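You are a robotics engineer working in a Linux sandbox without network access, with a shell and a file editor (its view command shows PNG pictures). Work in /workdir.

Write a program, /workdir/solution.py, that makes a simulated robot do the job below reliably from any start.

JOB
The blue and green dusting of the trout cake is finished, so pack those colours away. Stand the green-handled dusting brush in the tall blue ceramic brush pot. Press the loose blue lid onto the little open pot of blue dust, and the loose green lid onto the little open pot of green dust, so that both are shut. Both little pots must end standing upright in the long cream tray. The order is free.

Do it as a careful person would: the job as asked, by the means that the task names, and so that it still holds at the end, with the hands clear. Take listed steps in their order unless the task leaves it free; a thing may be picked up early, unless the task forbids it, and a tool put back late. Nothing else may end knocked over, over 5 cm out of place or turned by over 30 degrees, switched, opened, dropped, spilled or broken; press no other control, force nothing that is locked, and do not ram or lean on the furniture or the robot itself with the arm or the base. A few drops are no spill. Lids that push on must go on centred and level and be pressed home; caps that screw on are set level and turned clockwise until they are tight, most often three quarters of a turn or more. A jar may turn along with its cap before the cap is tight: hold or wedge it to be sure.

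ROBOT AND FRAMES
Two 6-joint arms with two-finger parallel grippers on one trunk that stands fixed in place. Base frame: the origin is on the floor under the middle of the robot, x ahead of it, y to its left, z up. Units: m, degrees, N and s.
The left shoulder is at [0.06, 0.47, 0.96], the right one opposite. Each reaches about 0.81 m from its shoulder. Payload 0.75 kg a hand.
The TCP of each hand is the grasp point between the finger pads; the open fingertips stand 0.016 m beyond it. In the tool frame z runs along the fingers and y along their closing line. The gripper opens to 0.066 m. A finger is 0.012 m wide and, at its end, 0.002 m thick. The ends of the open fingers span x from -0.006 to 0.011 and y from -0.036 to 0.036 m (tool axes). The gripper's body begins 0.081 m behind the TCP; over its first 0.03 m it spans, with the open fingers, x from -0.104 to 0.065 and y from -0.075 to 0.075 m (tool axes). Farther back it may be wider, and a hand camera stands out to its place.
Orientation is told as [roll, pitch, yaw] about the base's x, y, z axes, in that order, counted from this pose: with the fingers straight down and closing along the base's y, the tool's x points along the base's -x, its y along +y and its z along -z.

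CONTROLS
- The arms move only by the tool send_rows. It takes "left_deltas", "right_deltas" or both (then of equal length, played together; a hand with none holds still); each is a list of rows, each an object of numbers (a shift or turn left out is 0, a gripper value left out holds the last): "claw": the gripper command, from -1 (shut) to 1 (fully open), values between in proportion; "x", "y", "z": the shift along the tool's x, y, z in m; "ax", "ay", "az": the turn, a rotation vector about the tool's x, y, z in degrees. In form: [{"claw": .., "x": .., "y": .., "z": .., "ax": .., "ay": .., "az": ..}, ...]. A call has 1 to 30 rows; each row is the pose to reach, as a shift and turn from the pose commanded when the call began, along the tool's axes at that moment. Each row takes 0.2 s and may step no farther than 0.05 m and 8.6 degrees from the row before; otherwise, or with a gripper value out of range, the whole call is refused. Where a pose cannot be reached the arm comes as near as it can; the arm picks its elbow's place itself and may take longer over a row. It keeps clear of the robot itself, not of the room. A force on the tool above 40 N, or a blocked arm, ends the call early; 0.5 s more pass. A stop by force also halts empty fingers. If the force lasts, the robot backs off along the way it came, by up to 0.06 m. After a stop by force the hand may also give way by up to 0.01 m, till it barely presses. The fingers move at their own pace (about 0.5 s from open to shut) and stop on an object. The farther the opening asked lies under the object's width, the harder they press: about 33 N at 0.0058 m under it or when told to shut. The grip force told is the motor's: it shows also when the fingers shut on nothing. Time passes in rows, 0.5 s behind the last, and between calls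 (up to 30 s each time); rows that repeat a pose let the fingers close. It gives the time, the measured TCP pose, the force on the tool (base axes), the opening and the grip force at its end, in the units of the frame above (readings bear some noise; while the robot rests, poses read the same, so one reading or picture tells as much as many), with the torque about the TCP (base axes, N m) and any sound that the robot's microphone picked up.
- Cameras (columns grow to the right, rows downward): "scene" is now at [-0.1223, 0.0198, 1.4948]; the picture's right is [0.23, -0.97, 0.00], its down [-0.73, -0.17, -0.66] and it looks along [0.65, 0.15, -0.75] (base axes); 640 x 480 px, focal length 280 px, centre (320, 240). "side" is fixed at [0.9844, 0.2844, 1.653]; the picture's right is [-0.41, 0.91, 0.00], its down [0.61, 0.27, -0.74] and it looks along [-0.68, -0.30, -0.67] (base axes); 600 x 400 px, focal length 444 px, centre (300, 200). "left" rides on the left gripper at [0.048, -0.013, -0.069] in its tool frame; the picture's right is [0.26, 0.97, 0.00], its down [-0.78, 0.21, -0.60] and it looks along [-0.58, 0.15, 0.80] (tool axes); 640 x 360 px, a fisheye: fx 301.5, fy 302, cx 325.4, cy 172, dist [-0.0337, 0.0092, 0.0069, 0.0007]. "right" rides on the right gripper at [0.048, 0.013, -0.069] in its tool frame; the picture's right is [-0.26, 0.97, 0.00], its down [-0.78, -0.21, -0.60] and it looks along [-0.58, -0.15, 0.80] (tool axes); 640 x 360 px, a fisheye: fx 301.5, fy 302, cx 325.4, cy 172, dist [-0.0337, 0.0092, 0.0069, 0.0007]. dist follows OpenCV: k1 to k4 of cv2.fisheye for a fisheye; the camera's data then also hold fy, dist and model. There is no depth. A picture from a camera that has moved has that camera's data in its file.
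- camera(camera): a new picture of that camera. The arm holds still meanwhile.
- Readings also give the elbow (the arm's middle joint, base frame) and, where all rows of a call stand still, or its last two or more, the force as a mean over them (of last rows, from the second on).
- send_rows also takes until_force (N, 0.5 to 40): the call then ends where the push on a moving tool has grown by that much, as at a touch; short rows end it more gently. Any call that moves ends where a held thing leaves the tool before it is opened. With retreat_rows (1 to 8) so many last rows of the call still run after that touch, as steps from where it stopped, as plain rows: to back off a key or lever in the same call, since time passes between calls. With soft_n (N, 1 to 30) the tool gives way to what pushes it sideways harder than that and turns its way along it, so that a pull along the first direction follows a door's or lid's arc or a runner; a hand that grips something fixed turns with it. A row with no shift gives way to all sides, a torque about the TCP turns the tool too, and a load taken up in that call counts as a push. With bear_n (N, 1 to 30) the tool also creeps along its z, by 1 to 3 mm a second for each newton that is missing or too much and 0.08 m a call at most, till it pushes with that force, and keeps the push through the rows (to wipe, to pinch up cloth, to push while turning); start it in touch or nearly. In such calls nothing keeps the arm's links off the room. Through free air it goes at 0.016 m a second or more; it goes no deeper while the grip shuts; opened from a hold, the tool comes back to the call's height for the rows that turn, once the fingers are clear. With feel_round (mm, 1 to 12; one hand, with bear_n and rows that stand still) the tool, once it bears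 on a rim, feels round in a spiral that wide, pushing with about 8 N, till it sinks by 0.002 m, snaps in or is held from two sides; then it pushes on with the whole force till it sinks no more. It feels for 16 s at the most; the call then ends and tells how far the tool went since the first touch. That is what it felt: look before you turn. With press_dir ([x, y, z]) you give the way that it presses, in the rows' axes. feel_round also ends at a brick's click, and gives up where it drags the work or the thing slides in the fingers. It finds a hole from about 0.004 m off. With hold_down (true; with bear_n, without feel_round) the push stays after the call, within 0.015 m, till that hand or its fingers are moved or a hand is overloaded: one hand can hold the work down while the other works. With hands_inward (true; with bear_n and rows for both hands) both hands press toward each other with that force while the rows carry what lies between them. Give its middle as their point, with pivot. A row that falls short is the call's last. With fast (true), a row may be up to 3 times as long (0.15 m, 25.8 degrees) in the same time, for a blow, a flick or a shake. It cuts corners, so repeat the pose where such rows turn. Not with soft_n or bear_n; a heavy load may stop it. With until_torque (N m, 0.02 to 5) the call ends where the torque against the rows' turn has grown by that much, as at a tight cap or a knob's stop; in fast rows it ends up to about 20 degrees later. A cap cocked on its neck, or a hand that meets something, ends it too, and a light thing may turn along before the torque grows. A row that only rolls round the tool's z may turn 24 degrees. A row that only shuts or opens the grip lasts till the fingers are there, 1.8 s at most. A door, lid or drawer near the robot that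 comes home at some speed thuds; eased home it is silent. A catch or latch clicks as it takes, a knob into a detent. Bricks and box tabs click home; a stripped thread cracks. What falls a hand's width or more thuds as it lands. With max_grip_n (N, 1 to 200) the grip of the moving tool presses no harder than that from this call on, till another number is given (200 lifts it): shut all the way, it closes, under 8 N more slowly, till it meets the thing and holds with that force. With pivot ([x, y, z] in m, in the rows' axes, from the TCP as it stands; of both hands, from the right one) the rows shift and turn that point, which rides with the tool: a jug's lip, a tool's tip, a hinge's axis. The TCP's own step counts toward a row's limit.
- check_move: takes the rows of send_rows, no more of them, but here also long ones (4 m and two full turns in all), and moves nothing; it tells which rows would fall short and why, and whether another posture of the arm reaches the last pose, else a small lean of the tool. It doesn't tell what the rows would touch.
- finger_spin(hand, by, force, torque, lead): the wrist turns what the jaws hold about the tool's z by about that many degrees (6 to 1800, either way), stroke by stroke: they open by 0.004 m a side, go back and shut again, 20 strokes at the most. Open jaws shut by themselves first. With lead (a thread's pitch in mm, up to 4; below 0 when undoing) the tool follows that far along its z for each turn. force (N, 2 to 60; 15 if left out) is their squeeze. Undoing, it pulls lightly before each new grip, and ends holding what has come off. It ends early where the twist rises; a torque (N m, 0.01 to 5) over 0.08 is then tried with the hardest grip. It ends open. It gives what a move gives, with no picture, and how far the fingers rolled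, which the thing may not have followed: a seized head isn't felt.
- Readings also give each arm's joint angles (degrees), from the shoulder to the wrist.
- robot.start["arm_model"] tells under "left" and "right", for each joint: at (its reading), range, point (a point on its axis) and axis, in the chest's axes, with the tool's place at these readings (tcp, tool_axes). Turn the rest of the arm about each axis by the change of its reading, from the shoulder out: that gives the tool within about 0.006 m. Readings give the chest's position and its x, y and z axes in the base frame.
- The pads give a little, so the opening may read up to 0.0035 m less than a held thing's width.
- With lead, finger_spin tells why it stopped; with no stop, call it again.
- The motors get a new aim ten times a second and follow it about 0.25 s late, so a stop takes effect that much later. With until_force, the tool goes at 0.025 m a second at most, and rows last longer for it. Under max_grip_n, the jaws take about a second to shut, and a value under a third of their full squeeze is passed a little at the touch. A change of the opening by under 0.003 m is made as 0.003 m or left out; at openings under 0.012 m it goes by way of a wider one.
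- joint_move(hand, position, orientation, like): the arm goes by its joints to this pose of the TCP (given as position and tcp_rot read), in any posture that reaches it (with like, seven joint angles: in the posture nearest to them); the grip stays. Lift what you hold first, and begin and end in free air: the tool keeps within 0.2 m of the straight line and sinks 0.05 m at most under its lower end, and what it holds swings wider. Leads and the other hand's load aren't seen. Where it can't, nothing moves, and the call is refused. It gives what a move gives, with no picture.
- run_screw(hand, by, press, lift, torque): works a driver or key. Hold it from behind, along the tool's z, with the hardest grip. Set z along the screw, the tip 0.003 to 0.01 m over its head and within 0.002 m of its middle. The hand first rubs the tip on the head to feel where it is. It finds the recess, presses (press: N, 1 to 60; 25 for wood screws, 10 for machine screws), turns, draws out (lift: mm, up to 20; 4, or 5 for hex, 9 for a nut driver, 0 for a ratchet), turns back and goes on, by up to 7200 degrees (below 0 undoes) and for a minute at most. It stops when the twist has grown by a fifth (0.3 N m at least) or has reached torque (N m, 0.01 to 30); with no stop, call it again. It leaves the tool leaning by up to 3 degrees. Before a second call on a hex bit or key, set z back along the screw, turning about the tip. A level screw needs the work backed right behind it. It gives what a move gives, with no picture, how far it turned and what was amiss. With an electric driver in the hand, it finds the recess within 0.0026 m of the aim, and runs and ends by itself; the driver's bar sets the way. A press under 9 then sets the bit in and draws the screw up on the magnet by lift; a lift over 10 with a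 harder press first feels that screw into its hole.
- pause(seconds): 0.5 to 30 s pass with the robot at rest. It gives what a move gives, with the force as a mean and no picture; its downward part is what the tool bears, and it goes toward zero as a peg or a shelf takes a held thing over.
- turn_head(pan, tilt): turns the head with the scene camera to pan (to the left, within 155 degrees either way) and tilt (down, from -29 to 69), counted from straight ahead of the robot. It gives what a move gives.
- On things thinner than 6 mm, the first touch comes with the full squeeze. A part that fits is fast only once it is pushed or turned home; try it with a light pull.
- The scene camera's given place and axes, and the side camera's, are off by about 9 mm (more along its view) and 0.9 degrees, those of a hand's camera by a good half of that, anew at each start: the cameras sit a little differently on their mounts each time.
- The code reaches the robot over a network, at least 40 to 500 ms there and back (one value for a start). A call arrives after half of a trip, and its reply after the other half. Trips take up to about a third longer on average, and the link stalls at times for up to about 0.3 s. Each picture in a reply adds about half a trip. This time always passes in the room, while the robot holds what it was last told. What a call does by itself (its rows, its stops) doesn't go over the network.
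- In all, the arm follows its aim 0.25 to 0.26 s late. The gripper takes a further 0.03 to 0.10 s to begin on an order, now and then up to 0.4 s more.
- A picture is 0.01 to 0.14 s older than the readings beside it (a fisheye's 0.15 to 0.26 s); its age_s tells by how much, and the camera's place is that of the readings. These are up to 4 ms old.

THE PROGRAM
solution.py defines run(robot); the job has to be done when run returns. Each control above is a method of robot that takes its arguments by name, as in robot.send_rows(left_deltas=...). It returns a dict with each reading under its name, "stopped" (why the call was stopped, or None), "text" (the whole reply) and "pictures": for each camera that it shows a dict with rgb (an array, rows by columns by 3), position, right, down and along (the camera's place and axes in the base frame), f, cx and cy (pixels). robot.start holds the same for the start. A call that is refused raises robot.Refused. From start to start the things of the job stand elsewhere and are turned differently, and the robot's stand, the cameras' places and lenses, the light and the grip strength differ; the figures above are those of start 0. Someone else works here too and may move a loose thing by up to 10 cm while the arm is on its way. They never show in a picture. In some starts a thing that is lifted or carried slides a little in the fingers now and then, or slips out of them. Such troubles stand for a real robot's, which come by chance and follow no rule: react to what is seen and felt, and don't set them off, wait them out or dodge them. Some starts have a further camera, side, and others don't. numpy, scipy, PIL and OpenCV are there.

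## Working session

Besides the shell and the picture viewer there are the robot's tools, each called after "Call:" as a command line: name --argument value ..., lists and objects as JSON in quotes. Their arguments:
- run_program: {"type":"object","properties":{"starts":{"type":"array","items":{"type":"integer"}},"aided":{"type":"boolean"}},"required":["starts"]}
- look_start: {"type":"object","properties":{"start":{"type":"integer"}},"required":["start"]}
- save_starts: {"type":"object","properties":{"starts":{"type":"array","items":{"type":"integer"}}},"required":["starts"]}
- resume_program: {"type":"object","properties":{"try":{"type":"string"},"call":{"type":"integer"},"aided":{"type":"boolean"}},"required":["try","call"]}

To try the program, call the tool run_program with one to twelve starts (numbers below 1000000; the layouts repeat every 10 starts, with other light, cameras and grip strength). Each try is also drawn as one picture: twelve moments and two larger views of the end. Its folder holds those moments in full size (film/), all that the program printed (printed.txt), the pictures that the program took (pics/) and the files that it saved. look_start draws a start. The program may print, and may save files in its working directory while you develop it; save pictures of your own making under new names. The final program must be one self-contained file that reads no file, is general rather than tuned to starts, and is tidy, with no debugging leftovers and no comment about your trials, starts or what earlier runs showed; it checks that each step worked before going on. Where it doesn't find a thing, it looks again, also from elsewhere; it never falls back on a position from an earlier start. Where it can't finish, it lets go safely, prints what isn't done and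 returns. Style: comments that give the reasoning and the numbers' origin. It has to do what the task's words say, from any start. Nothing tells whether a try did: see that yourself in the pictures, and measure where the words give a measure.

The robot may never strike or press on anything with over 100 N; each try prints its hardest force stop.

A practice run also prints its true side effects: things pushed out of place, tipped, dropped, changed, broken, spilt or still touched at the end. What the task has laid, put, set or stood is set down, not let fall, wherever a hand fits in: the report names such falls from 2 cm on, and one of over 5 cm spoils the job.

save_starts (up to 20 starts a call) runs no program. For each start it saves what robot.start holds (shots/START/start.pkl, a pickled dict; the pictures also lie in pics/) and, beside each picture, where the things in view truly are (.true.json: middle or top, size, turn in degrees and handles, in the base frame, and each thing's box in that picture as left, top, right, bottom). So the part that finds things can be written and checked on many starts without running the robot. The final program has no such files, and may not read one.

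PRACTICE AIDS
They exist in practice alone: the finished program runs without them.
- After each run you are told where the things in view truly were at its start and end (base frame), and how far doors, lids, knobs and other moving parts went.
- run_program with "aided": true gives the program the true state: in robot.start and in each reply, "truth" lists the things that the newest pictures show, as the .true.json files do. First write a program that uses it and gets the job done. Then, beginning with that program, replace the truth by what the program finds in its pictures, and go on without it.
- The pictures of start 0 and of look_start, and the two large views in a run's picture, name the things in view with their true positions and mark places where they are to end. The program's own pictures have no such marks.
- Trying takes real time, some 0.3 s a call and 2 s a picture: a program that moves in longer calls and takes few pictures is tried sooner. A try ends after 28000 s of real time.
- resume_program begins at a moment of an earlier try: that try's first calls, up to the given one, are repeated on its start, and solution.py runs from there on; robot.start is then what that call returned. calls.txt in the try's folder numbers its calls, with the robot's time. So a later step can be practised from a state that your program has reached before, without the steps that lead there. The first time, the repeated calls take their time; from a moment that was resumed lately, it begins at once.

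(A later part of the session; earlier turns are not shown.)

```bash
cd /workdir && sed -n 1,520p solution.py
```

```text
"""Pack away the blue and green cake dust: lids on, pots into the tray, brush into its pot.

A lid has little more than 1 mm of play on its pot, while the joints read up to 6 degrees off. So the
head's camera only tells which arm is nearer. That arm calibrates itself from its hand's pictures,
finds each thing with the same camera just before it handles it, and checks each step afterwards.

Lengths are in m, in the base frame. Joint angles are in radians; yaws and leans in degrees.
A thing's "foot" is the middle of its underside. The "jar" is the tall brush pot.
"""
import collections
import copy
import itertools

import cv2
import numpy as np
from scipy import ndimage
from scipy.optimize import least_squares
from scipy.spatial.transform import Rotation as Rot

UP = np.array([0.0, 0.0, 1.0])
TOP_GUESS = 0.90          # a kitchen worktop's height; the hand's camera measures it properly


class Trouble(Exception):
    """A step did not work out; the caller looks again and decides what to do."""


class OutOfReach(Trouble):
    """This arm can't do the step as things stand; the other one may."""


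def unit(v):
    return v / (np.linalg.norm(v, axis=-1, keepdims=True) + 1e-12)


def heading(degrees):
    return np.array([np.cos(np.radians(degrees)), np.sin(np.radians(degrees)), 0.0])


def bearing(v):
    return np.degrees(np.arctan2(v[1], v[0]))


def wrapped(degrees, period=360):
    return (degrees + period / 2) % period - period / 2


def apart(a, b):
    """Distance as seen from above."""
    return np.linalg.norm((np.asarray(a) - b)[..., :2], axis=-1)


def at_height(p, z):
    return np.array([p[0], p[1], z])


def turn(axis, degrees):
    return Rot.from_rotvec(unit(np.asarray(axis, float)) * np.radians(degrees)).as_matrix()


def ring(n):
    """n level unit vectors, evenly round the compass."""
    return np.array([heading(a) for a in np.arange(n) * 360.0 / n])


def square_grid(centre, half, step):
    """Level grid of points round centre, indexed [x, y]."""
    t = np.arange(-round(half / step), round(half / step) + 1) * step
    return centre + np.stack(np.meshgrid(t, t, [0.0], indexing="ij"), -1)[:, :, 0]


def tamed(residuals):
    """Residuals (in sigmas) whose pull fades beyond about two sigmas, so outliers do no harm."""
    return residuals / np.sqrt(1 + residuals ** 2 / 4)


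FINGERS_DOWN = np.diag([-1.0, 1.0, -1.0])


def hand_axes(yaw, lean):
    """Tool axes with a level closing line and the fingers leaning forward, towards yaw."""
    return turn(UP, yaw) @ turn([0, 1, 0], -lean) @ FINGERS_DOWN


def lean_of(axes):
    return np.degrees(np.arccos(np.clip(-axes[2, 2], -1, 1)))


# ---------------------------------------------------------------------------- pictures

class View:
    """A picture with the place and the axes (columns: right, down, along) of its camera."""

    def __init__(self, picture):
        self.rgb = np.asarray(picture["rgb"])
        self.focal = np.array([picture["f"], picture.get("fy", picture["f"])])
        self.middle = np.array([picture["cx"], picture["cy"]])
        self.dist = np.r_[picture["dist"][::-1], 1.0] if picture.get("model") == "fisheye" else None
        self.place = np.array(picture["position"], float)
        self.axes = Rot.from_matrix(np.transpose([picture[k] for k in ("right", "down", "along")])).as_matrix()
        self.clear = np.ones(self.rgb.shape[:2], np.float32)  # 0 where the hand hides the room
        self.joints = self.opening = None
        # Logarithms make contrasts and colour differences independent of the exposure; 0.1 is a step of 10 %.
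        # The blur and the 8 grey levels keep the grain of dark parts from counting as contrast.
        self.log = np.log(cv2.GaussianBlur(self.rgb.astype(np.float32), (0, 0), 0.7) + 8)

    def project(self, points):
        x = (np.asarray(points) - self.place) @ self.axes
        if self.dist is None:
            return self.middle + self.focal * x[..., :2] / np.maximum(x[..., 2:], 1e-6)
        r = np.linalg.norm(x[..., :2], axis=-1, keepdims=True) + 1e-12
        angle = np.arctan2(r, x[..., 2:])
        return self.middle + self.focal * x[..., :2] / r * angle * np.polyval(self.dist, angle ** 2)

    def own_rays(self, pixels):
        """Unit rays through pixels, in the camera's axes."""
        x = (np.asarray(pixels, float) - self.middle) / self.focal
        r = np.linalg.norm(x, axis=-1, keepdims=True) + 1e-12
        angle = np.arctan(r)
        if self.dist is not None:
            for _ in range(8):
                angle = r / np.polyval(self.dist, angle ** 2)
        return np.concatenate([x / r * np.sin(angle), np.cos(angle)], -1)

    def sees(self, points, blocks=()):
        """Whether points are in the picture, and hidden neither by the hand nor by these blocks."""
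        seen = sample(self.clear, self.project(points), cv2.BORDER_CONSTANT) > 0.99
        for block in blocks:
            seen &= ~block.hides(self, points)
        return seen


def head_view(robot):
    return View(robot.camera(camera="scene")["pictures"]["scene"])


def sample(image, pixels, border=cv2.BORDER_REPLICATE):
    """Bilinear values of an image at an array of (column, row)."""
    flat = np.clip(pixels, -9, 9999).reshape(-1, 2).astype(np.float32)
    padded = np.pad(flat, ((0, -len(flat) % 256), (0, 0))).reshape(-1, 256, 2)  # remap wants a 2-D map
    values = cv2.remap(image, padded, None, cv2.INTER_LINEAR, borderMode=border)
    return values.reshape((-1,) + image.shape[2:])[:len(flat)].reshape(np.shape(pixels)[:-1] + image.shape[2:])


def rising_edges(image, pixels, normals, reach):
    """Where, within reach px along each normal, the image rises most; and by how much in 2 px."""
    t = np.arange(-reach - 1, reach + 1.01, 0.25)
    profile = sample(image, pixels[:, None] + normals[:, None] * t[:, None])
    rise, t = profile[:, 8:] - profile[:, :-8], t[4:-4]
    most = rise.max(1, keepdims=True)
    weight = np.clip(rise - most / 2, 0, None) * (abs(t - t[rise.argmax(1), None]) < 2)
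    return pixels + normals * (weight @ t / (weight.sum(1) + 1e-9))[:, None], most[:, 0]


# ---------------------------------------------------------------------------- the arm

MOVING = [0, 1, 3, 4, 5, 6]             # the third of the seven joints that are read is locked
SHOULDER, ELBOW = 1, 2
OPEN = 0.066                            # the gripper's full opening
TIP = np.array([0.0065, 0.0, 0.0163])   # from the TCP to the fingers' corner that is lowest when they lean
WRIST_TO_TIP, REACH = 0.216, 0.81       # from the arm's model
# A nearly straight arm turns joint friction into a force reading close to the 40 N stop.
LEAST_ELBOW = np.radians(40)
STIFFNESS = np.array([200, 265, 420, 60, 75, 60])  # N m a radian, from how far each motor yields


def shares(steps, radians):
    """Parts of a way, in at least so many steps of at most 6 degrees, slowing towards its end."""
    count = int(max(steps, np.degrees(radians) / 6)) + 1
    return np.r_[np.arange(1, count), count - 0.4, count - 0.1, count] / count


def poised(axes):
    """The axes with which to wait over a pose: tilted by 3 degrees.

    Small corrections stick and slip by millimetres. From there every joint has some way
    to slide, and one steady descent ends within half a millimetre.
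    """
    return turn(np.cross(axes[:, 1], UP) - axes[:, 1], 3.2) @ axes


class Arm:
    """Drives the fingertips to true poses, in spite of joint offsets, sag and friction."""

    def __init__(self, robot, side, readings):
        self.robot, self.side = robot, side
        self.camera_side = -1 if side == "left" else 1  # along the tool's y
        model = robot.start["arm_model"][side]
        chest = np.array(robot.start["chest position"])
        self.home = np.radians(model["at"])[MOVING]
        self.limits = np.radians(model["range"])[MOVING] + np.radians([3, -3])  # room for the motors' lead
        self.limits[ELBOW, 0] = LEAST_ELBOW
        self.pivots = np.array(model["point"])[MOVING] + chest
        self.hinges = unit(np.array(model["axis"])[MOVING])
        self.home_tcp = np.array(model["tcp"]) + chest
        self.home_axes = Rot.from_matrix(np.transpose(model["tool_axes"])).as_matrix()
        self.shoulder = self.pivots[SHOULDER]
        self.offsets = np.zeros(8)      # true joint angles minus the read ones; the hand's tilts on the wrist
        self.mount = np.zeros(6)        # the camera's shift (mm) and turn (degrees) on its mount
        self.learnt = np.zeros((2, 6))  # corrections to lead(), for falling and rising angles
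        self.ways = np.ones(6, int)     # 1 where a joint's angle last rose, 0 where it fell
        self.snapped = False            # whether the microphone has heard a lid go home
        self.read(readings)
        self.aim, self.aim_known = self.joints.copy(), False

    # Kinematics

    def chain(self, joints):
        """TCP, tool axes and the TCP's Jacobian at these joint angles."""
        axes, shift, pivots, hinges = np.eye(3), np.zeros(3), [], []
        turns = Rot.from_rotvec(self.hinges * (joints - self.home)[:, None]).as_matrix()
        for pivot, hinge, rotation in zip(self.pivots, self.hinges, turns):
            pivots.append(axes @ pivot + shift)
            hinges.append(axes @ hinge)
            shift = shift + axes @ (pivot - rotation @ pivot)
            axes = axes @ rotation
        tcp = axes @ self.home_tcp + shift
        return tcp, axes @ self.home_axes, np.c_[np.cross(hinges, tcp - np.array(pivots)), hinges].T

    def true_pose(self, joints):
        """The same for the fingertips, where they truly are at these readings."""
        tcp, axes, jacobian = self.chain(joints + self.offsets[:6])
        jacobian[:3] += np.cross(jacobian[3:].T, axes @ TIP).T
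        return tcp + axes @ TIP, axes @ Rot.from_rotvec([*self.offsets[6:], 0]).as_matrix(), jacobian

    def solve(self, tip, axes, near=None):
        """Readings that put the fingertips at this pose, or None if it is out of reach."""
        if np.linalg.norm(tip - axes[:, 2] * WRIST_TO_TIP - self.shoulder) > 0.6:  # both links: 0.606 m
            return None
        if near is None:
            # Elbow up and wrist bent down, facing the goal. The two arms count their turns opposite ways.
            swing = np.radians(self.towards(tip) - self.towards(self.home_tcp)) * self.hinges[0, 2]
            roll = wrapped(bearing(axes[:, 1]) - 90 - self.towards(tip)) * self.hinges[5, 2]
            near = np.r_[self.home[0] + swing, np.radians([15, 80, 0, 70, roll])]
        joints = near.copy()
        for _ in range(40):
            at, at_axes, jacobian = self.true_pose(joints)
            miss = np.r_[tip - at, Rot.from_matrix(axes @ at_axes.T).as_rotvec()]
            if abs(miss).max() < 1e-5:
                inside = np.all((joints > self.limits[:, 0]) & (joints < self.limits[:, 1]))
                return joints if inside and joints[4] > np.radians(12) else None  # straight wrist: singular
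            step = np.linalg.solve(jacobian.T @ jacobian + 1e-6 * np.eye(6), jacobian.T @ miss)
            joints += step * min(1.0, 0.5 / abs(step).max())
        return None

    def can_descend(self, tip, axes):
        """Whether the hand can wait over a pose, come down and rise again, even if it is 4 mm nearer or farther.

        The elbow is straightest when the hand is far and high, the wrist when it is near and low.
        """
        out, up = heading(self.towards(tip)) * 0.004, UP * 0.025
        poses = (tip + out + up, axes), (tip - out - up / 3, axes), (tip - out + up, poised(axes))
        return all(self.solve(*pose) is not None for pose in poses)

    def towards(self, point):
        return bearing(point - self.shoulder)

    def raised(self, joints, height):
        """The hand works at the shoulder's height, so that joint alone lifts it, and always can."""
        return joints - np.eye(6)[SHOULDER] * height / apart(self.chain(joints)[0], self.shoulder)

    def swing(self, start, goal, step):
        """Joint angles on the direct way between two postures."""
        length = np.linalg.norm(self.chain(goal)[0] - self.chain(start)[0])
        return [start + (goal - start) * share for share in shares(length / step, abs(goal - start).max())]

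    # Readings

    def read(self, reply):
        """Blend the joint angles (told to 0.1 degrees) with the pose (told to 0.1 mm)."""
        told = {key[len(self.side) + 1:]: value for key, value in reply.items() if key.startswith(self.side + "_")}
        joints = np.radians(told["joint angles"])[MOVING]
        tcp, axes, jacobian = self.chain(joints)
        read_axes = Rot.from_euler("xyz", told["tcp_rot"], degrees=True).as_matrix() @ FINGERS_DOWN
        miss = np.r_[told["position"] - tcp, Rot.from_matrix(read_axes @ axes.T).as_rotvec()]
        weight = np.repeat([np.radians(0.1) / 0.0003, 1.0], 3)
        self.joints = joints + np.linalg.lstsq(np.r_[jacobian * weight[:, None], np.eye(6)],
                                               np.r_[miss * weight, np.zeros(6)], rcond=None)[0]
        self.opening = told["gripper_width"]
        self.reply = reply
        self.snapped |= "snap" in reply.get("text", "")

    @property
    def tip(self):
        return self.true_pose(self.joints)[0]

    @property
    def axes(self):
        return self.true_pose(self.joints)[1]

    # Moving

    def lead(self, joints, ways):
        """How far each motor's aim must lie from an angle for the joint to slide just up to it.

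        The degrees are aim minus reading at rest, for either way of turning. The shoulder's
        grow with the lever (m) of the hand's weight, which acts 0.13 m behind the TCP.
        """
        tcp, axes, _ = self.chain(joints)
        lever = apart(tcp - 0.13 * axes[:, 2], self.shoulder)
        table = np.radians([[-0.12, -0.05 - 5.1 * lever, -0.93, -0.2, -0.35, -0.2],
                            [0.17, 0.25 - 0.9 * lever, 0.05, 0.2, 0.25, 0.2]])
        return (table + self.learnt)[ways, np.arange(6)]

    def send(self, aims):
        """Play motor aims as rows, split where a step would pass a row's 0.05 m or 8.6 degrees."""
        steps = []
        for aim in aims:
            last = steps[-1] if steps else self.aim
            (a, a_axes, _), (b, b_axes, _) = self.chain(last), self.chain(aim)
            angle = np.degrees(Rot.from_matrix(a_axes.T @ b_axes).magnitude())
            steps += list(np.linspace(last, aim, int(max(np.linalg.norm(b - a) / 0.04, angle / 7.5)) + 2)[1:])
        for first in range(0, len(steps), 30):
            tcp, axes, _ = self.chain(self.aim)
            rows = []
            for aim in steps[first:first + 30]:
                to, to_axes, _ = self.chain(aim)
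                delta = np.r_[(to - tcp) @ axes, Rot.from_matrix(axes.T @ to_axes).as_rotvec(degrees=True)]
                rows.append(dict(zip(("x", "y", "z", "ax", "ay", "az"), delta.tolist())))
            self.read(self.robot.send_rows(**{self.side + "_deltas": rows}))
            self.aim = aim
            if self.reply["stopped"]:
                self.lose_aim()
                raise Trouble(f"the {self.side} arm was stopped: {self.reply['stopped']}")

    def lose_aim(self):
        """The robot has changed its aim by itself; guess it until it can be set again."""
        self.aim, self.aim_known = self.joints.copy(), False

    def set_aim(self):
        """Rows are relative to an aim that is never told; joint_move sets it outright (free air only)."""
        aim = self.joints + (self.lead(self.joints, 0) + self.lead(self.joints, 1)) / 2
        tcp, axes, _ = self.chain(aim)
        angles = Rot.from_matrix(axes @ FINGERS_DOWN).as_euler("xyz", degrees=True)
        try:
            self.read(self.robot.joint_move(hand=self.side, position=tcp.tolist(), orientation=angles.tolist(),
                                            like=np.insert(np.degrees(aim), 2, 0.0).tolist()))
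        except self.robot.Refused:
            return
        self.aim, self.aim_known = aim, not self.reply["stopped"]

    def follow(self, path, learn):
        """Run through joint angles, each motor leading in the way that its joint has to turn."""
        aims, anchor, aim, start = [], self.joints.copy(), self.aim, self.joints
        for joints in path:
            moves = abs(joints - anchor) > np.radians(0.03)
            self.ways = np.where(moves, joints > anchor, self.ways)
            anchor = np.where(moves, joints, anchor)
            aim = np.where(moves, joints + self.lead(joints, self.ways), aim)
            aims.append(aim)
        self.send(aims + [aim] * 2)  # the hand's pictures are 0.25 s old, so it must have rested that long
        # Joints stick and slip by some tenths of a degree, so only part of each miss is learnt.
        turned = abs(anchor - start) > np.radians(0.1)
        miss = np.clip(anchor - self.joints, -0.015, 0.015)
        self.learnt[self.ways, np.arange(6)] += 0.35 * miss * turned * (learn and self.aim_known)
        self.learnt = np.clip(self.learnt, -0.018, 0.018)

    def line(self, tip, axes, step):
        """Joint angles along the straight way to a pose; None if out of reach."""
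        joints = self.joints
        at, at_axes, _ = self.true_pose(joints)
        swing = Rot.from_matrix(axes @ at_axes.T).as_rotvec()
        path = []
        for share in shares(np.linalg.norm(tip - at) / step, np.linalg.norm(swing)):
            joints = self.solve(at + (tip - at) * share, Rot.from_rotvec(swing * share).as_matrix() @ at_axes, joints)
            if joints is None:
                return None
            path.append(joints)
        return path

    def move(self, tip, axes, step=0.02, learn=True):
        """Go to a pose: in a straight line, or by the joints where the line leaves the arm's reach."""
        path = self.line(tip, axes, step)
        if path is None:
            goal = self.solve(tip, axes)
            if goal is None:
                raise Trouble(f"{np.round(tip, 3)} is out of the {self.side} arm's reach")
            path = self.swing(self.joints, goal, step)
        self.follow(path, learn)

    def pass_through(self, postures):
        """From the first of these joint angles by way of the others, without a halt."""
        legs = [self.swing(a, b, 0.025) for a, b in zip(postures, postures[1:]) if (a != b).any()]
        self.follow(sum(legs, []), learn=True)

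    def rise_to(self, z):
        if self.tip[2] < z:
            self.follow(self.swing(self.joints, self.raised(self.joints, z - self.tip[2]), 0.01), learn=False)

    def descend(self, tip, axes, beyond=0.0):
        """The arm is soft (about 1 N a mm), so an aim some mm beyond a surface makes a light touch."""
        self.move(tip - UP * beyond, axes, 0.005, learn=not beyond)

    def touch_down(self, tip, axes):
        """Descend to a pose and on, until the hand stays farther behind its aim than friction explains."""
        for beyond in (0.003, 0.0055, 0.008, 0.0105):
            self.descend(tip, axes, beyond)
            if self.tip[2] - tip[2] > 0.007:  # more than a load can slide, less than the tray's rim is high
                raise Trouble("the hand came down on something that was not there before")
            if self.tip[2] - tip[2] + beyond > 0.0024:  # a sticking joint leaves it up to 2 mm behind
                return self.push(self.joints, 1)  # ease off, so that the fingertips can slide shut
        raise Trouble("there is no surface where one was seen")

    def push(self, joints, newtons):
        """Push straight down from these joint angles: each motor takes just its share of the load."""
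        slack = (self.lead(joints, 0) + self.lead(joints, 1)) / 2
        slack[SHOULDER] = self.lead(joints, 1)[SHOULDER]
        aim = joints + slack - self.true_pose(joints)[2][2] * newtons / STIFFNESS
        self.send(list(np.linspace(self.aim, aim, 6)[1:]) + [aim] * 2)

    def grip(self, opening):
        """Three rows cover the gripper's delay and its half second of travel."""
        row = {"claw": float(np.clip(2 * opening / OPEN - 1, -1, 1))}
        self.read(self.robot.send_rows(**{self.side + "_deltas": [row] * 3}))

    # The hand's camera

    def camera_on_tool(self, mount):
        """The camera's axes and place in the tool frame: as the data sheet has them, plus mount."""
        s = self.camera_side
        told = [[-0.256 * s, 0.9667, 0.0], [-0.7757, -0.2054 * s, -0.5967], [-0.5769, -0.1527 * s, 0.8024]]
        axes = Rot.from_rotvec(mount[3:], degrees=True) * Rot.from_matrix(np.transpose(told))
        return axes.as_matrix(), np.array([0.0474, 0.01285 * s, -0.0688]) + mount[:3] / 1000

    def locate(self, view):
        """Give a picture the camera's pose at the joint readings that go with it."""
        tip, axes, _ = self.true_pose(view.joints)
        camera_axes, place = self.camera_on_tool(self.mount)
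        view.axes, view.place = axes @ camera_axes, tip + axes @ (place - TIP)
        return view

    def carried(self, view):
        """An earlier picture as if it were taken now, which is true of what the hand holds."""
        view = copy.copy(view)
        view.joints = self.joints
        return self.locate(view)

    def look(self):
        view = View(self.robot.camera(camera=self.side)["pictures"][self.side])
        view.joints, view.opening = self.joints, self.opening
        mask_fingers(self, view)
        return self.locate(view)


# ---------------------------------------------------------------------------- calibration

# The three straight edges in a finger's outline, measured in the hand cameras' pictures: from, to
# (mm in the tool frame, y counted from half the opening), samples, and the side where the room is.
FINGER_EDGES = [((-2.36, 0.0, 16.3), (-22.65, 5.64, -40.0), 24, 1),
                ((-2.36, 0.0, 16.3), (7.54, 0.0, 16.25), 6, -1),
                ((7.54, 1.93, 16.25), (13.78, 15.65, -15.0), 16, -1)]


def finger_outline(opening):
    """Points on both fingers' edges, points a little farther along, and the room's side."""
    points, ahead, sides = [], [], []
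    for finger in (-1, 1):
        for start, end, count, side in FINGER_EDGES:
            start, end = ((np.array(p) / 1000 + [0, opening / 2, 0]) * [1, finger, 1] for p in (start, end))
            along = unit(end - start)
            points.append(np.linspace(start + along * 0.002, end - along * 0.002, count))
            ahead.append(points[-1] + along * 0.0005)
            sides.append(np.full(count, -side * finger))
    return np.concatenate(points), np.concatenate(ahead), np.concatenate(sides)


def finger_pixels(arm, view, mount):
    """The fingers' outline in a picture, with normals that point into the room."""
    points, ahead, sides = finger_outline(view.opening)
    view.axes, view.place = arm.camera_on_tool(mount)
    pixels = view.project(points)
    return pixels, unit(view.project(ahead) - pixels)[:, ::-1] * [1, -1] * sides[:, None]


def mask_fingers(arm, view):
    """Mark the wedge that each finger hides, and the corners outside the lens's circle of 318 px."""
    height, width = view.clear.shape
    view.clear[:] = 1
    for outline in finger_pixels(arm, view, arm.mount)[0].reshape(2, -1, 2):
        pad, end, back = np.split(outline, np.cumsum([edge[2] for edge in FINGER_EDGES[:2]]))
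        side = -width if back[-1, 0] < end[0, 0] else 2 * width
        foot = pad[-1] + unit(pad[-1] - pad[0]) * height
        # The knuckle stands out by up to 25 px over the end of the finger's back.
        wedge = np.r_[[foot], pad[::-1], end, back, [back[-1] - [0, 25], [side, back[-1, 1] - 25], [side, foot[1]]]]
        cv2.fillPoly(view.clear, [np.round(wedge).astype(np.int32)], 0)
    rows, columns = np.ogrid[:height, :width]
    view.clear[np.hypot(columns - view.middle[0], rows - view.middle[1]) > 318] = 0
    view.clear = cv2.erode(view.clear, np.ones((7, 7), np.uint8))


def calibrate_mount(arm, views):
    """Find how the camera sits on the hand from where it sees the fingers."""
    greys = [np.exp(view.log).mean(2) for view in views]
    span = np.arange(-21, 21.1, 1.5) / 1000  # the mount is off by some 5 mm, most along the view
    shifts = np.stack(np.meshgrid(span, span, span), -1).reshape(-1, 3)
    # In the mean of the pictures of the open hand, the room is evenly light and the fingers stay dark.
    mean = cv2.GaussianBlur(np.mean([grey for view, grey in zip(views, greys) if view.opening > 0.06], 0), (0, 0), 2)
    _, normals = finger_pixels(arm, views[-1], np.zeros(6))
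    pixels = views[-1].project(finger_outline(views[-1].opening)[0] - shifts[:, None])
    contrast = (sample(mean, pixels + 3 * normals) - sample(mean, pixels - 3 * normals)).sum(1)
    mount = np.r_[shifts[contrast.argmax()] * 1000, 0, 0, 0]

    def misses(mount, found):
        out = [mount / [5, 5, 5, 0.4, 0.4, 0.4]]  # the mount's stated errors, in mm and degrees
        for view, (edges, rise) in zip(views, found):
            pixels, normals = finger_pixels(arm, view, mount)
            out.append(tamed(((pixels - edges) * normals).sum(1)[rise > 25] / (reach / 5)))
        return np.concatenate(out)

    for reach in (12, 8, 4, 2):  # px; edges of under 25 grey levels are a finger before something as dark
        found = [rising_edges(grey, *finger_pixels(arm, view, mount), reach) for view, grey in zip(views, greys)]
        mount = least_squares(misses, mount, args=(found,), max_nfev=12).x
    arm.mount = mount


def matched_rays(views):
    """Features that two pictures share: the pictures' numbers and the rays in each camera."""
    sift = cv2.SIFT_create(1500, contrastThreshold=0.012)  # low, for the worktop's faint speckles
    features, pairs, rays = [], [], []
    for number, view in enumerate(views):
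```

```bash
cd /workdir && sed -n 521,1060p solution.py
```

```text
        keys, looks = sift.detectAndCompute(cv2.cvtColor(view.rgb, cv2.COLOR_RGB2GRAY), view.clear.astype(np.uint8))
        if len(keys) < 10:
            continue
        looks = np.sqrt(looks / looks.sum(1, keepdims=True))
        own = view.own_rays(np.array([key.pt for key in keys]) - 0.25)  # SIFT's upsampling adds 0.25 px
        for other, other_looks, other_rays in features:
            unlike = 1 - looks @ other_looks.T
            best, two = unlike.argmin(1), np.partition(unlike, 1, axis=1)
            # Lowe's ratio test, and each must be the other's best match.
            sure = (two[:, 0] < 0.6 * two[:, 1]) & (unlike.argmin(0)[best] == np.arange(len(best)))
            pairs += [(number, other)] * sure.sum()
            rays += list(zip(own[sure], other_rays[best[sure]]))
        features.append((number, looks, own))
    return np.array(pairs), np.array(rays)


def crossings(cameras, rays, focal):
    """How far (px) pairs of rays miss each other; the height where they meet, and its error per px."""
    a, b = np.einsum("npij,npj->pni", cameras[..., :3], rays)
    base, normal = cameras[:, 1, :, 3] - cameras[:, 0, :, 3], np.cross(a, b)
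    across_a, across_b = np.cross(base, a), np.cross(base, b)
    miss = (across_a * b).sum(1) / np.sqrt((across_a ** 2 + across_b ** 2).sum(1) + 1e-12)
    sine = np.linalg.norm(normal, axis=1) + 1e-9
    depth = (across_b * normal).sum(1) / sine ** 2
    return np.array([miss * focal, cameras[:, 0, 2, 3] + depth * a[:, 2], abs(depth) / sine / focal + 1e-6])


# Sigmas of the six joints' errors and of the hand's two tilts: the lasting part, and the play from
# pose to pose. The waist's offset only turns the whole scene, so each arm keeps to what it saw itself.
OFFSET_SIGMAS = np.radians([0, 0.7, 0.7, 3, 3, 3, 0.2, 0.2])
PLAY_SIGMAS = np.radians([0.04, 0.06, 0.06, 0.1, 0.1, 0.1, 0, 0])


def calibrate_joints(arm, views):
    """Find the joints' offsets, and return the worktop's height.

    With the right offsets the rays to a feature meet, and the worktop's speckles lie level.
    """
    pairs, rays = matched_rays(views)
    if len(pairs) < 100:
        raise Trouble("the hand's pictures have too little in common to calibrate the arm")
    count, focal = len(views), views[0].focal[0]
    # From the unknowns (in sigmas; the last one is the worktop's height) to each picture's eight errors.
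    spread = np.c_[np.tile(np.diag(OFFSET_SIGMAS), (count, 1)), np.diag(np.tile(PLAY_SIGMAS, count)),
                   np.zeros(8 * count)].reshape(count, 8, -1)

    def cameras(errors):
        poses = []
        for view, arm.offsets in zip(views, errors):
            arm.locate(view)
            poses.append(np.c_[view.axes, view.place])
        return np.array(poses)[pairs]

    x = np.zeros(spread.shape[2])
    prior = np.diag(np.r_[np.ones(len(x) - 1), 1e-6])
    for sigma in (20, 10, 5, 3, 2, 1, 0.7, 0.6, 0.5, 0.4, 0.4, 0.4):  # px; Gauss-Newton, ever stricter on outliers
        base = cameras(spread @ x)
        miss, height, error = now = crossings(base, rays, focal)
        slopes = np.zeros((2, len(pairs), count, 8))
        for joint in range(8):
            nudged = cameras(spread @ x + 1e-6 * np.eye(8)[joint])
            for end in (0, 1):
                mixed = base.copy()
                mixed[:, end] = nudged[:, end]
                change = crossings(mixed, rays, focal) - now
                slopes[:, np.arange(len(pairs)), pairs[:, end], joint] = change[:2] / 1e-6
        slopes = slopes.reshape(2, len(pairs), -1) @ spread.reshape(8 * count, -1)
        slopes[1, :, -1] = -1
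        # Once the rays meet, the commonest height near the guess is the worktop's.
        on_top = (abs(miss) < 1.5) & (error < 0.01) & (abs(height - TOP_GUESS) < 0.04) & (sigma < 1)
        if sigma == 0.7:
            if on_top.sum() < 20:
                raise Trouble("the worktop was not found in the hand's pictures")
            counts, levels = np.histogram(height[on_top], 20)
            x[-1] = levels[counts.argmax():][:2].mean()
        on_top &= abs(height - x[-1]) < 0.008 * sigma + error
        misses = np.r_[miss, ((height - x[-1]) / error)[on_top]] / sigma
        slopes = np.r_[slopes[0], (slopes[1] / error[:, None])[on_top]] / sigma
        weighted = slopes.T / (1 + misses ** 2 / 4) ** 2
        x -= np.linalg.solve(weighted @ slopes + prior, weighted @ misses + prior @ x)
    cameras(spread @ x)
    arm.offsets = OFFSET_SIGMAS * x[:8]
    return x[-1]


# ---------------------------------------------------------------------------- lids and little pots

# The things' sizes, measured in close-ups.
BOARD_HEIGHT = 0.049                       # the cake board's top, on its turntable, over the worktop
LID_RADIUS, LID_HEIGHT = 0.017, 0.0052
DISC_RADIUS, DISC_HEIGHT = 0.0119, 0.0025  # the coloured disc in the clear lid
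POT_RADIUS, POT_HEIGHT = 0.0155, 0.0285
DUST_HEIGHT = 0.011
SHUT_LID = 0.0248                          # a shut lid's lower edge over the pot's foot
BLUENESS = {"blue": 1, "green": -1}        # the green is an olive, so it lacks blue; board and cake do not

# A score is 1 where a thing shows all round with the contrast that it has in dull light; those contrasts
# are the divisors in the scoring functions. Glare or a finger may take over half of that away; both, yet more.
SHOWS, PARTLY_SHOWS = 0.35, 0.25
FITS = 0.6  # share of an outline's edges; another round thing of that size can match about half of them


def tint(log, colour):
    return BLUENESS[colour] * (log[..., 2] - log[..., 1])


def lid_scores(view, colour, feet):
    """How well (0 to 1) a lid's disc over each foot point is set off from its rim, in shade and in tint."""
    spokes, centres = ring(16), feet + UP * DISC_HEIGHT
    inner, outer = (sample(view.log, view.project(centres[..., None, :] + spokes * (DISC_RADIUS + d)))
                    for d in (-0.0016, 0.0016))
    shade = np.clip((outer - inner).mean(-1) / 0.12, -1, 1).mean(-1)
    hue = np.clip(tint(inner - outer, colour) / 0.07, -1, 1).mean(-1)
    return np.minimum(shade, hue).clip(0) * view.sees(centres)


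def pot_scores(view, colour, feet):
    """How much (0 to 1) dark dust of this colour stands out over each foot point."""
    # Points well inside the dust, on its surface and under it, against a ring 10 mm outside the pot.
    dust = np.r_[ring(6) * 0.008, [[0, 0, 0]], ring(4) * 0.007 - UP * 0.007] + UP * DUST_HEIGHT
    inside = sample(view.log, view.project(feet[..., None, :] + dust))
    around = np.median(sample(view.log, view.project(feet[..., None, :] + ring(8) * 0.026 + UP * 0.008)), -2)
    dark = np.clip((around.mean(-1)[..., None] - inside.mean(-1) - 0.3) / 0.6, 0, 1).mean(-1)
    hue = np.clip(tint(inside, colour) / 0.3, -1, 1).mean(-1)
    return np.sqrt(dark * hue.clip(0)) * view.sees(feet + UP * DUST_HEIGHT)


def shut_pot_scores(view, colour, feet):
    return (pot_scores(view, colour, feet) + lid_scores(view, colour, feet + UP * SHUT_LID)) / 2


def rate(scores, views, colour, places):
    """Each place's score in the views that show it best: glare or a finger spoils some."""
    return np.sort([scores(view, colour, places) for view in views], axis=0)[len(views) // 3:][-3:].mean(0)


def search(scores, views, colour, grid, weights=1):
    """The best of these places, and its weighted score. Scores level off, so the middle of the peak is taken."""
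    places = grid.reshape(-1, 3)
    total = rate(scores, views, colour, places) * weights
    best = places[total.argmax()]
    peak = (total >= 0.85 * total.max()) & (apart(places, best) < 0.02)
    return at_height(places[peak].mean(0), best[2]), total.max()


def arc(radius, height, first, last, count):
    return np.c_[np.full(count, radius), np.full(count, height), np.linspace(first, last, count)]


# Edges where a round thing is darker than what lies outside it, measured in close-ups:
# rows of radius, height over its foot, and degrees round from the side that faces the camera.
LID_OUTLINE = np.r_[arc(DISC_RADIUS, 0.00176, -85, 85, 18), arc(DISC_RADIUS, 0.00334, 95, 265, 18),
                    arc(0.01626, 0.00035, -80, 80, 16), arc(0.01626, 0.00464, 100, 260, 16)]
POT_OUTLINE = np.r_[np.linspace([0.01355, 0.004, -90], [0.01397, 0.018, -90], 10),
                    np.linspace([0.01355, 0.004, 90], [0.01397, 0.018, 90], 10), arc(0.0134, 0.0002, -55, 55, 14),
                    arc(0.01207, 0.00147, -45, 45, 12), arc(POT_RADIUS, 0.02785, 90, 270, 16)]
SHUT_POT_OUTLINE = np.r_[POT_OUTLINE[POT_OUTLINE[:, 1] < 0.015], LID_OUTLINE + [0, SHUT_LID, 0]]


def outline_points(view, outline, foot, axes=np.eye(3), wider=0.0):
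    """An outline's points in the room, turned to face this camera."""
    camera, angle, radius = (view.place - foot) @ axes, np.radians(outline[:, 2]), outline[:, 0] + wider
    # From near by, the flanks lie less than a quarter turn round.
    angle += np.radians(bearing(camera)) - np.sin(angle) * np.arcsin(POT_RADIUS / max(apart(camera, 0), 0.025))
    return foot + np.c_[radius * np.cos(angle), radius * np.sin(angle), outline[:, 1]] @ axes.T


def outline_pixels(view, outline, foot, axes=np.eye(3)):
    """The same in the picture, with normals that point outwards."""
    pixels = view.project(outline_points(view, outline, foot, axes))
    return pixels, unit(view.project(outline_points(view, outline, foot, axes, 0.0005)) - pixels)


def fit_outline(views, outline, colour, foot, leeway, height=0.0002, tilt=0.001, blocks=()):
    """Fit a round thing near foot to its edges. Returns its foot and the share of edges in sight that agree.

    leeway is how far to search sideways; height (m) and tilt (radians) are the sigmas of those.
    """
    greys = [view.log.mean(2) - tint(view.log, colour) for view in views]  # tint tells it from its shadow
    # First try every place out to two sigmas, in steps of about 2 px, so as not to settle on a wrong edge.
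    rises = np.arange(-round(2000 * height), round(2000 * height) + 1) / 1000
    shifts = (square_grid(np.zeros(3), leeway, 0.0007)[..., None, :] + rises[:, None] * UP).reshape(-1, 1, 3)
    contrast = 0
    for view, grey in zip(views, greys):
        _, normals = outline_pixels(view, outline, foot)
        pixels = view.project(outline_points(view, outline, foot) + shifts)
        rise = sample(grey, pixels + 1.5 * normals) - sample(grey, pixels - 1.5 * normals)
        contrast += (np.arcsinh(rise / 0.05) * sample(view.clear, pixels, cv2.BORDER_CONSTANT)).sum(1)

    def pose(x):
        return foot + x[:3] / 1000, Rot.from_rotvec([x[3], x[4], 0]).as_matrix()

    def off_edge(x, found):
        return np.concatenate([((view.project(outline_points(view, outline, *pose(x))) - edges) * normals).sum(1)[good]
                               for view, (edges, normals, good) in zip(views, found)])

    def misses(x, found, sigma):
        # Neighbouring points share their errors, so each counts for a third.
        return np.r_[tamed(off_edge(x, found) / sigma) / 3, x / [20, 20, height * 1000, tilt, tilt]]

    x = np.r_[shifts[contrast.argmax(), 0] * 1000, 0, 0]
    for reach in (2, 1.5):
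        found, in_sight = [], 0
        for view, grey in zip(views, greys):
            pixels, normals = outline_pixels(view, outline, *pose(x))
            edges, rise = rising_edges(grey, pixels, normals, reach)
            seen = view.sees(outline_points(view, outline, *pose(x)), blocks)
            found.append((edges, normals, seen & (rise > 0.04)))  # less is grain
            in_sight += seen.sum()
        x = least_squares(misses, x, args=(found, reach / 2.5), x_scale=[1, 1, 1, 0.05, 0.05], max_nfev=15).x
    return pose(x)[0], (abs(off_edge(x, found)) < 1).sum() / max(in_sight, 30)


# ---------------------------------------------------------------------------- board, tray, brush and its pot

# The things' measured sizes. Heights count from the worktop.
BOARD_SIZE = (0.508, 0.378)
TRAY_SIZE, TRAY_HEIGHT, TRAY_FLOOR = (0.215, 0.115), 0.014, 0.004
JAR_RADIUS, JAR_HEIGHT, JAR_FLOOR = 0.035, 0.105, 0.009
BRUSH_LENGTH, HANDLE_LENGTH, HANDLE_HEIGHT = 0.205, 0.125, 0.005


class Block:
    """A level rectangle, grown by radius, that fills the room from the worktop up to its top."""

    def __init__(self, top, yaw=0.0, size=(0.0, 0.0), radius=0.0):
        self.top, self.yaw, self.half, self.radius = top, yaw, np.array(size) / 2, radius
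        self.axes = turn(UP, yaw)

    def beside(self, points):
        """How far outside its outline points lie, seen from above; negative inside."""
        out = abs((points - self.top) @ self.axes[:, :2]) - self.half
        return np.linalg.norm(out.clip(0), axis=-1) + out.max(-1).clip(None, 0) - self.radius

    def distance(self, points):
        beside, above = self.beside(points), points[..., 2] - self.top[2]
        return np.hypot(beside.clip(0), above.clip(0)) + np.maximum(beside, above).clip(None, 0)

    def hides(self, view, points):
        """Whether the lines of sight to points pass through it, or within 6 mm: its place is no surer."""
        rays = view.place - points
        rays = rays * (self.top[2] - points[..., 2:]) / rays[..., 2:]
        return np.any([self.beside(points + rays * share) < 0.006 for share in np.linspace(0, 1, 5)], axis=0)


def level_map(feature, views, grid, blocks=()):
    """The mean of a feature over the views that see each grid point; and whether any does."""
    total, count = 0, 0
    for view in views:
        seen = ndimage.binary_erosion(view.sees(grid, blocks), iterations=2)
        if seen.any():
            total = total + feature(sample(view.log, view.project(grid)), seen) * seen[..., None]
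            count = count + seen[..., None]
    if not np.any(count):
        raise Trouble("no picture shows the place")
    return np.dstack([total / np.maximum(count, 1), count > 0]).astype(np.float32)


def best_match(field, grid, stamp, reach, yaws, allowed=True):
    """Slide and turn a stamp (a function of its own x and y) over a map: best middle, yaw and score."""
    offsets = square_grid(np.zeros(3), reach, grid[1, 0, 0] - grid[0, 0, 0])
    field = np.pad(field, [(len(offsets) // 2,) * 2] * 2 + [(0, 0)])

    def match(yaw):
        scores = cv2.matchTemplate(field, stamp(offsets @ turn(UP, yaw)).astype(np.float32), cv2.TM_CCORR)
        scores = scores * allowed
        return scores.max(), yaw, scores.argmax()

    _, rough, _ = max(map(match, yaws))
    score, yaw, cell = max(map(match, rough + np.linspace(-0.75, 0.75, 7) * (yaws[1] - yaws[0])))
    return grid.reshape(-1, 3)[cell], yaw, score


def find_rectangle(views, grid, size, walled=False, blocks=(), yaws=np.arange(0, 180, 2), allowed=True):
    """The board or (walled) the tray: a pale rectangle at the grid's height, and how well (0 to 1) it shows."""
    shape, step = Block(np.zeros(3), size=size), grid[1, 0, 0] - grid[0, 0, 0]

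    def edges_paleness_grooves(log, seen):
        # White and cream differ most from beige in blue. The tray's edge is fainter than the board's.
        blue = cv2.GaussianBlur(log[..., 2], (0, 0), 0.6)
        slope = np.dstack(np.gradient(blue))
        slope /= np.maximum(np.linalg.norm(slope, axis=2, keepdims=True), 0.06 if walled else 0.15)
        pale = (blue - np.percentile(blue[seen], 40)) / 0.25 - 0.4  # most of what is seen is worktop
        groove = ndimage.black_tophat(log.mean(2), 5) / 0.08 - 0.3
        return np.dstack([slope, pale.clip(0, 1), groove.clip(0, 1)])

    def stamp(points):
        # Hidden parts don't count; parts in sight that lack their edge count against. The tray is
        # told from a paper's corner by being pale inside only, and by the shade on its walls.
        beside = shape.beside(points)
        bands = np.clip(1 - abs(beside) / step, 0, 1), beside < -0.02, abs(beside - 0.015) < 0.007, abs(beside) < 0.014
        line, inside, outside, wall = (band / band.sum() for band in bands)
        return np.dstack([unit(-np.dstack(np.gradient(beside))) * line[..., None], walled * (0.6 * inside - outside),
                          walled * 2 * wall, -0.1 * line - walled * (0.6 * inside + 0.5 * line)])

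    field = level_map(edges_paleness_grooves, views, grid, blocks)
    middle, yaw, score = best_match(field, grid, stamp, np.hypot(*size) / 2 + 0.022, yaws, allowed)
    return Block(middle, yaw, size), score


def jar_scores(view, _, feet):
    """How much (0 to 1) the upper half of a cylinder over each foot point is bluer than what is round it.

    Both flanks and the far rim must show. Differences are used, since a colour cast can turn its blue grey.
    """
    away = unit((feet - view.place) * [1, 1, 0])[..., None, None, :]
    angles = np.radians([[-100] * 4, [-45, -15, 15, 45], [100] * 4])[..., None]
    flank = [0.06, 0.075, 0.09, 0.1]
    middles = feet[..., None, None, :] + UP * np.array([flank, [JAR_HEIGHT - 0.001] * 4, flank])[..., None]
    spokes = JAR_RADIUS * (away * np.cos(angles) + np.cross(UP, away) * np.sin(angles))
    core, inside, outside = (sample(view.log, view.project(middles + spokes * share)) for share in (0.3, 0.84, 1.12))
    edge = np.clip((inside - outside) @ [-1, 0, 1] / 0.3, 0, 1).mean(-1).min(-1)
    hue = np.clip(tint(core - outside, "blue") / 0.08, 0, 1).mean((-1, -2))  # the trout is teal, not blue
    return edge * hue * view.sees(feet + UP * 0.08)


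def greenness(log):
    return log[..., 1] - (log[..., 0] + log[..., 2]) / 2


def handle_shows(view, end, bristles):
    """Whether the brush's green handle lies there and ends at its ferrule: within 4 mm sideways, 15 mm along."""
    along = HANDLE_LENGTH + np.linspace(-0.033, 0.027, 21)
    across = heading(bristles + 90) * np.linspace(-0.012, 0.012, 13)[:, None]
    green = greenness(sample(view.log, view.project(end + heading(bristles) * along[:, None, None] + across)))
    shows = green[:, 5:8].max(1) - np.minimum(green[:, 0], green[:, -1]) > 0.15
    return (shows == (along < HANDLE_LENGTH - 0.001)).mean() > 0.75


def find_brush(views, centre, half, blocks=()):
    """The lying brush: its handle's tip, the heading of its bristles, and how well (0 to 1) it shows."""
    step = 0.002

    def ridges(log, _):
        # Top hats keep only what is thinner than 25 and 45 mm: the green handle, the brown bristles.
        green = ndimage.white_tophat(greenness(log), 13)
        dark = ndimage.black_tophat(log[..., 1], 23)
        return np.dstack([np.clip(green / 0.15 - 0.3, 0, 1), np.clip(dark / 0.4 - 0.4, 0, 1)])

    def stamp(points):
        along, across = points[..., 0] + BRUSH_LENGTH / 2, abs(points[..., 1])

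        def patch(first, last, width):
            inside = (along > first) & (along < last) & (across < width / 2)
            return inside / inside.sum()

        # The ferrule is not green, and with the dark tuft it tells which way the brush points.
        green = 0.7 * patch(0, HANDLE_LENGTH, 0.006) - 0.2 * patch(HANDLE_LENGTH, 0.16, 0.006)
        return np.dstack([green, 0.3 * patch(0.178, 0.203, 0.014), 0 * along])

    grid = square_grid(centre, half, step)
    middle, yaw, score = best_match(level_map(ridges, views, grid, blocks), grid, stamp,
                                    BRUSH_LENGTH / 2 + step, np.arange(0, 360, 4))
    return middle - heading(yaw) * BRUSH_LENGTH / 2, yaw, score


# ---------------------------------------------------------------------------- what one arm knows of the bench

# Poses round the little pots from which the arm is calibrated: m ahead, left and over the
# worktop, then yaw and lean. They differ in every joint, so that each offset shows.
SURVEY = [(-0.20, 0.00, 0.26, 0, 0), (-0.26, 0.05, 0.28, -10, -8), (-0.16, 0.10, 0.22, -30, 10),
          (-0.13, 0.06, 0.19, -20, 22), (-0.16, 0.00, 0.19, 0, 30), (-0.13, -0.07, 0.19, 25, 22),
          (-0.18, -0.12, 0.22, 35, 5), (-0.26, -0.06, 0.19, 10, 20), (-0.17, 0.00, 0.19, 0, 0)]
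PARKED = np.array([0.24, 0.0, 0.2])  # from the shoulder: clear of the bench and out of the head's view


def hand_points(opening, camera_side):
    """Points on the hand, from the fingertips in tool axes, as measured in the head's pictures of it."""
    fingers = [(x, y, -back) for back in np.arange(0, 0.05, 0.008)
               for x, y in ((-0.009 - 0.36 * back, 0.002), (-0.004, 0.002 + 0.3 * back),
                            (0.001 + 0.2 * back, 0.002 + 0.44 * back), (0.001 + 0.2 * back, 0))]
    fingers += itertools.product((-0.036, 0.024), (0.008, 0.029), [-0.07])
    rail = itertools.product((-0.032, 0.019), np.linspace(-0.078, 0.078, 9), (-0.091, -0.117))
    camera = [(x, y * camera_side, z) for x, z in ((0.059, -0.102), (0.046, -0.089)) for y in (0.002, 0.028)]
    bracket = itertools.product((-0.07, -0.11), (-0.026, 0.026), (-0.11, -0.16))
    wrist = [spoke * 0.048 - UP * back for spoke in ring(8) for back in (0.17, 0.22)]
    return np.array([(x, side * (opening / 2 + y), z) for x, y, z in fingers for side in (-1, 1)]
                    + [*rail, *camera, *bracket, *wrist])


class Small:
    """A lid or a little pot: how it looks, and where its foot was last seen."""

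    def __init__(self, colour, kind, foot):
        self.colour, self.foot = colour, foot
        self.seen = self.stowed = False
        self.become(kind)

    def become(self, kind):
        self.kind = kind
        self.scores, self.outline, self.radius, self.height = {
            "lid": (lid_scores, LID_OUTLINE, LID_RADIUS, LID_HEIGHT),
            "open pot": (pot_scores, POT_OUTLINE, POT_RADIUS, POT_HEIGHT),
            "shut pot": (shut_pot_scores, SHUT_POT_OUTLINE, LID_RADIUS, SHUT_LID + LID_HEIGHT)}[kind]

    def fit(self, views, *start, **options):
        return fit_outline(views, self.outline, self.colour, *start, **options)

    def __str__(self):
        return f"the {self.colour} {self.kind}"


class Bench:
    """Where things are, as one arm's own camera sees them; and ways among them."""

    def __init__(self, arm, spot, jar, earlier):
        """spot and jar are rough places of the little pots and the jar; earlier is the last Bench, if any."""
        self.arm = arm
        self.top = TOP_GUESS
        self.board = None
        self.tray = earlier and earlier.tray  # with pots in it, it is harder to find anew
        self.head_error = None  # where the head's camera sees the jar, from where the hand's does
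        self.brush_up = bool(earlier) and earlier.brush_up
        self.jar = Block(at_height(jar, self.top + JAR_HEIGHT), radius=JAR_RADIUS)
        self.pots = {colour: Small(colour, earlier.pots[colour].kind if earlier else "open pot", spot)
                     for colour in BLUENESS}
        self.lids = {colour: Small(colour, "lid", spot) for colour, pot in self.pots.items() if pot.kind == "open pot"}
        self.load = np.zeros((0, 3))  # points on what the hand holds, like hand_points
        self.survey_views = self.survey(spot)

    def survey(self, spot):
        """Calibrate the arm and get a first idea of where everything is. Returns the pictures."""
        arm, ahead = self.arm, self.arm.towards(spot)
        from_head, fingers, views = head_view(arm.robot), [], []
        for *place, yaw, lean in SURVEY:
            self.visit(at_height(spot, self.top) + turn(UP, ahead) @ place, hand_axes(ahead + yaw, lean))
            if not views:
                for opening in (0.02, 0.045, OPEN):
                    arm.grip(opening)
                    fingers.append(arm.look())
            views.append(arm.look())
        views += self.overview(self.jar.top, 0.15) + self.overview((self.jar.top + spot) / 2, 0.1)
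        calibrate_mount(arm, fingers + views[2::2])
        for view in views:
            mask_fingers(arm, view)
        self.top = calibrate_joints(arm, views)
        self.find_board(views, spot)
        self.sight_jar(views, 0.1)
        self.match_head(from_head)
        self.sight_tray(views, spot, 0.25)
        for thing in [*self.pots.values(), *self.lids.values()]:
            foot, score = self.spot_small(thing, views, spot, 0.2)
            if score > SHOWS:
                thing.foot, thing.seen = foot, True
        return views

    # Room to move

    def blocks(self, ignored=()):
        """All that the hand must keep clear of."""
        blocks = [Block(UP * self.top, size=(4, 4)), self.jar]
        if self.brush_up:  # it may lean any way, as far as the jar's mouth lets it
            blocks.append(Block(at_height(self.jar.top, self.top + BRUSH_LENGTH), radius=0.08))
        if self.board:
            # The trout's body lies along the middle of its board and is 0.08 m high.
            blocks += [self.board, Block(self.board.top + UP * 0.08, self.board.yaw, (0.18, 0), 0.06)]
        if self.tray:  # its four walls
            for axis, size in ((0, (0, TRAY_SIZE[1])), (1, (TRAY_SIZE[0], 0))):
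                wall = self.tray.axes[:, axis] * (self.tray.half[axis] - 0.003)
                blocks += [Block(self.tray.top + side * wall, self.tray.yaw, size, 0.003) for side in (-1, 1)]
        return blocks + [Block(thing.foot + UP * thing.height, radius=thing.radius)
                         for thing in [*self.pots.values(), *self.lids.values()] if thing.seen and thing not in ignored]

    def clearance(self, poses, opening=None, blocks=None):
        """The least distance to anything at each (tip, axes): of the hand as it is, or of an empty one this open."""
        own = hand_points(opening or self.arm.opening, self.arm.camera_side)
        own = own if opening else np.r_[own, self.load]
        points = np.array([tip + own @ axes.T for tip, axes, *_ in poses])
        return np.min([block.distance(points) for block in blocks or self.blocks()], axis=(0, 2))

    def may_meet_jar(self, poses):
        """Whether the hand would come within 10 mm of the jar, if someone moved that as far as they may."""
        return self.clearance(poses, blocks=[Block(self.jar.top, radius=JAR_RADIUS + 0.1)]).min() < 0.01

    def on_surface(self, points):
        """The points, set on the board, the tray's floor or the worktop."""
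        z = self.top + (TRAY_FLOOR * (self.tray.beside(points) < 0) if self.tray else 0)
        z = np.where(self.board.beside(points) < 0, self.board.top[2], z)
        return points * [1, 1, 0] + UP * z[..., None]

    def travel(self, tip, axes, keep_low=False):
        """Go to a pose by the lowest way that is clear.

        The jar tips at a touch, and someone may put it in the way. So near it the hand stays over its rim, and
        looks before it comes down. With keep_low it looks first instead, so that what slips has not far to fall.
        """
        arm = self.arm
        goal = arm.solve(tip, axes)
        if goal is None:
            raise Trouble(f"{np.round(tip, 3)} is out of the {arm.side} arm's reach")
        rooms = self.clearance([(arm.tip, arm.axes), (tip, axes)])
        low, high = sorted([arm.tip[2], tip[2]])
        for z in np.r_[low, high + np.arange(0, 0.2, 0.015)]:
            over_start, over_goal = arm.raised(arm.joints, max(z - arm.tip[2], 0)), arm.raised(goal, max(z - tip[2], 0))
            poses = [arm.true_pose(joints) for joints in arm.swing(over_start, over_goal, 0.015)]
            # Clear means by 10 mm, or by as much as at the way's tighter end.
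            if self.clearance(poses).min() > min(0.01, *rooms - 0.001) and (keep_low or not self.may_meet_jar(poses)):
                break
        stops = [arm.joints, over_start, over_goal, goal]
        if self.may_meet_jar([(tip, axes)]):
            if not keep_low:
                arm.pass_through(stops[:3])
                stops = stops[2:]
            if self.jar_has_moved():
                raise Trouble("the brush pot has been moved")
        arm.pass_through(stops)

    def clear_over(self, tip, axes, room):
        """The lowest place over tip where the hand has that much room."""
        while self.clearance([(tip, axes)])[0] < room:
            tip = tip + UP * 0.005
        return tip

    def visit(self, tip, axes, nearest=None):
        """Go near a pose for a look: higher if things below need that, leaning and drawn back if the reach does.

        The picture ends 0.02 m behind the fingers' line, so they lean only while the nearest point
        to be shown stays in it.
        """
        for _ in range(100):
            tip = self.clear_over(tip, axes, 0.02)
            if self.arm.solve(tip, axes) is not None:
                break
            leaning = turn(axes[:, 1], -2) @ axes
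            if nearest is not None and (nearest - tip) @ leaning[:, 0] < 0.02 and lean_of(leaning) < 41:
                axes = leaning
            else:
                easy = self.arm.shoulder + turn(UP, self.arm.towards(tip)) @ PARKED
                tip = tip + unit(at_height(easy, min(easy[2], tip[2])) - tip) * 0.01
        self.travel(tip, axes)

    def withdraw(self):
        self.visit(self.arm.shoulder + PARKED, FINGERS_DOWN)

    # Looking

    def overview(self, spot, half):
        """Pictures from above of all within half of a spot; the fingers hide another part in each."""
        views = []
        for side in (-1, 0, 1):
```

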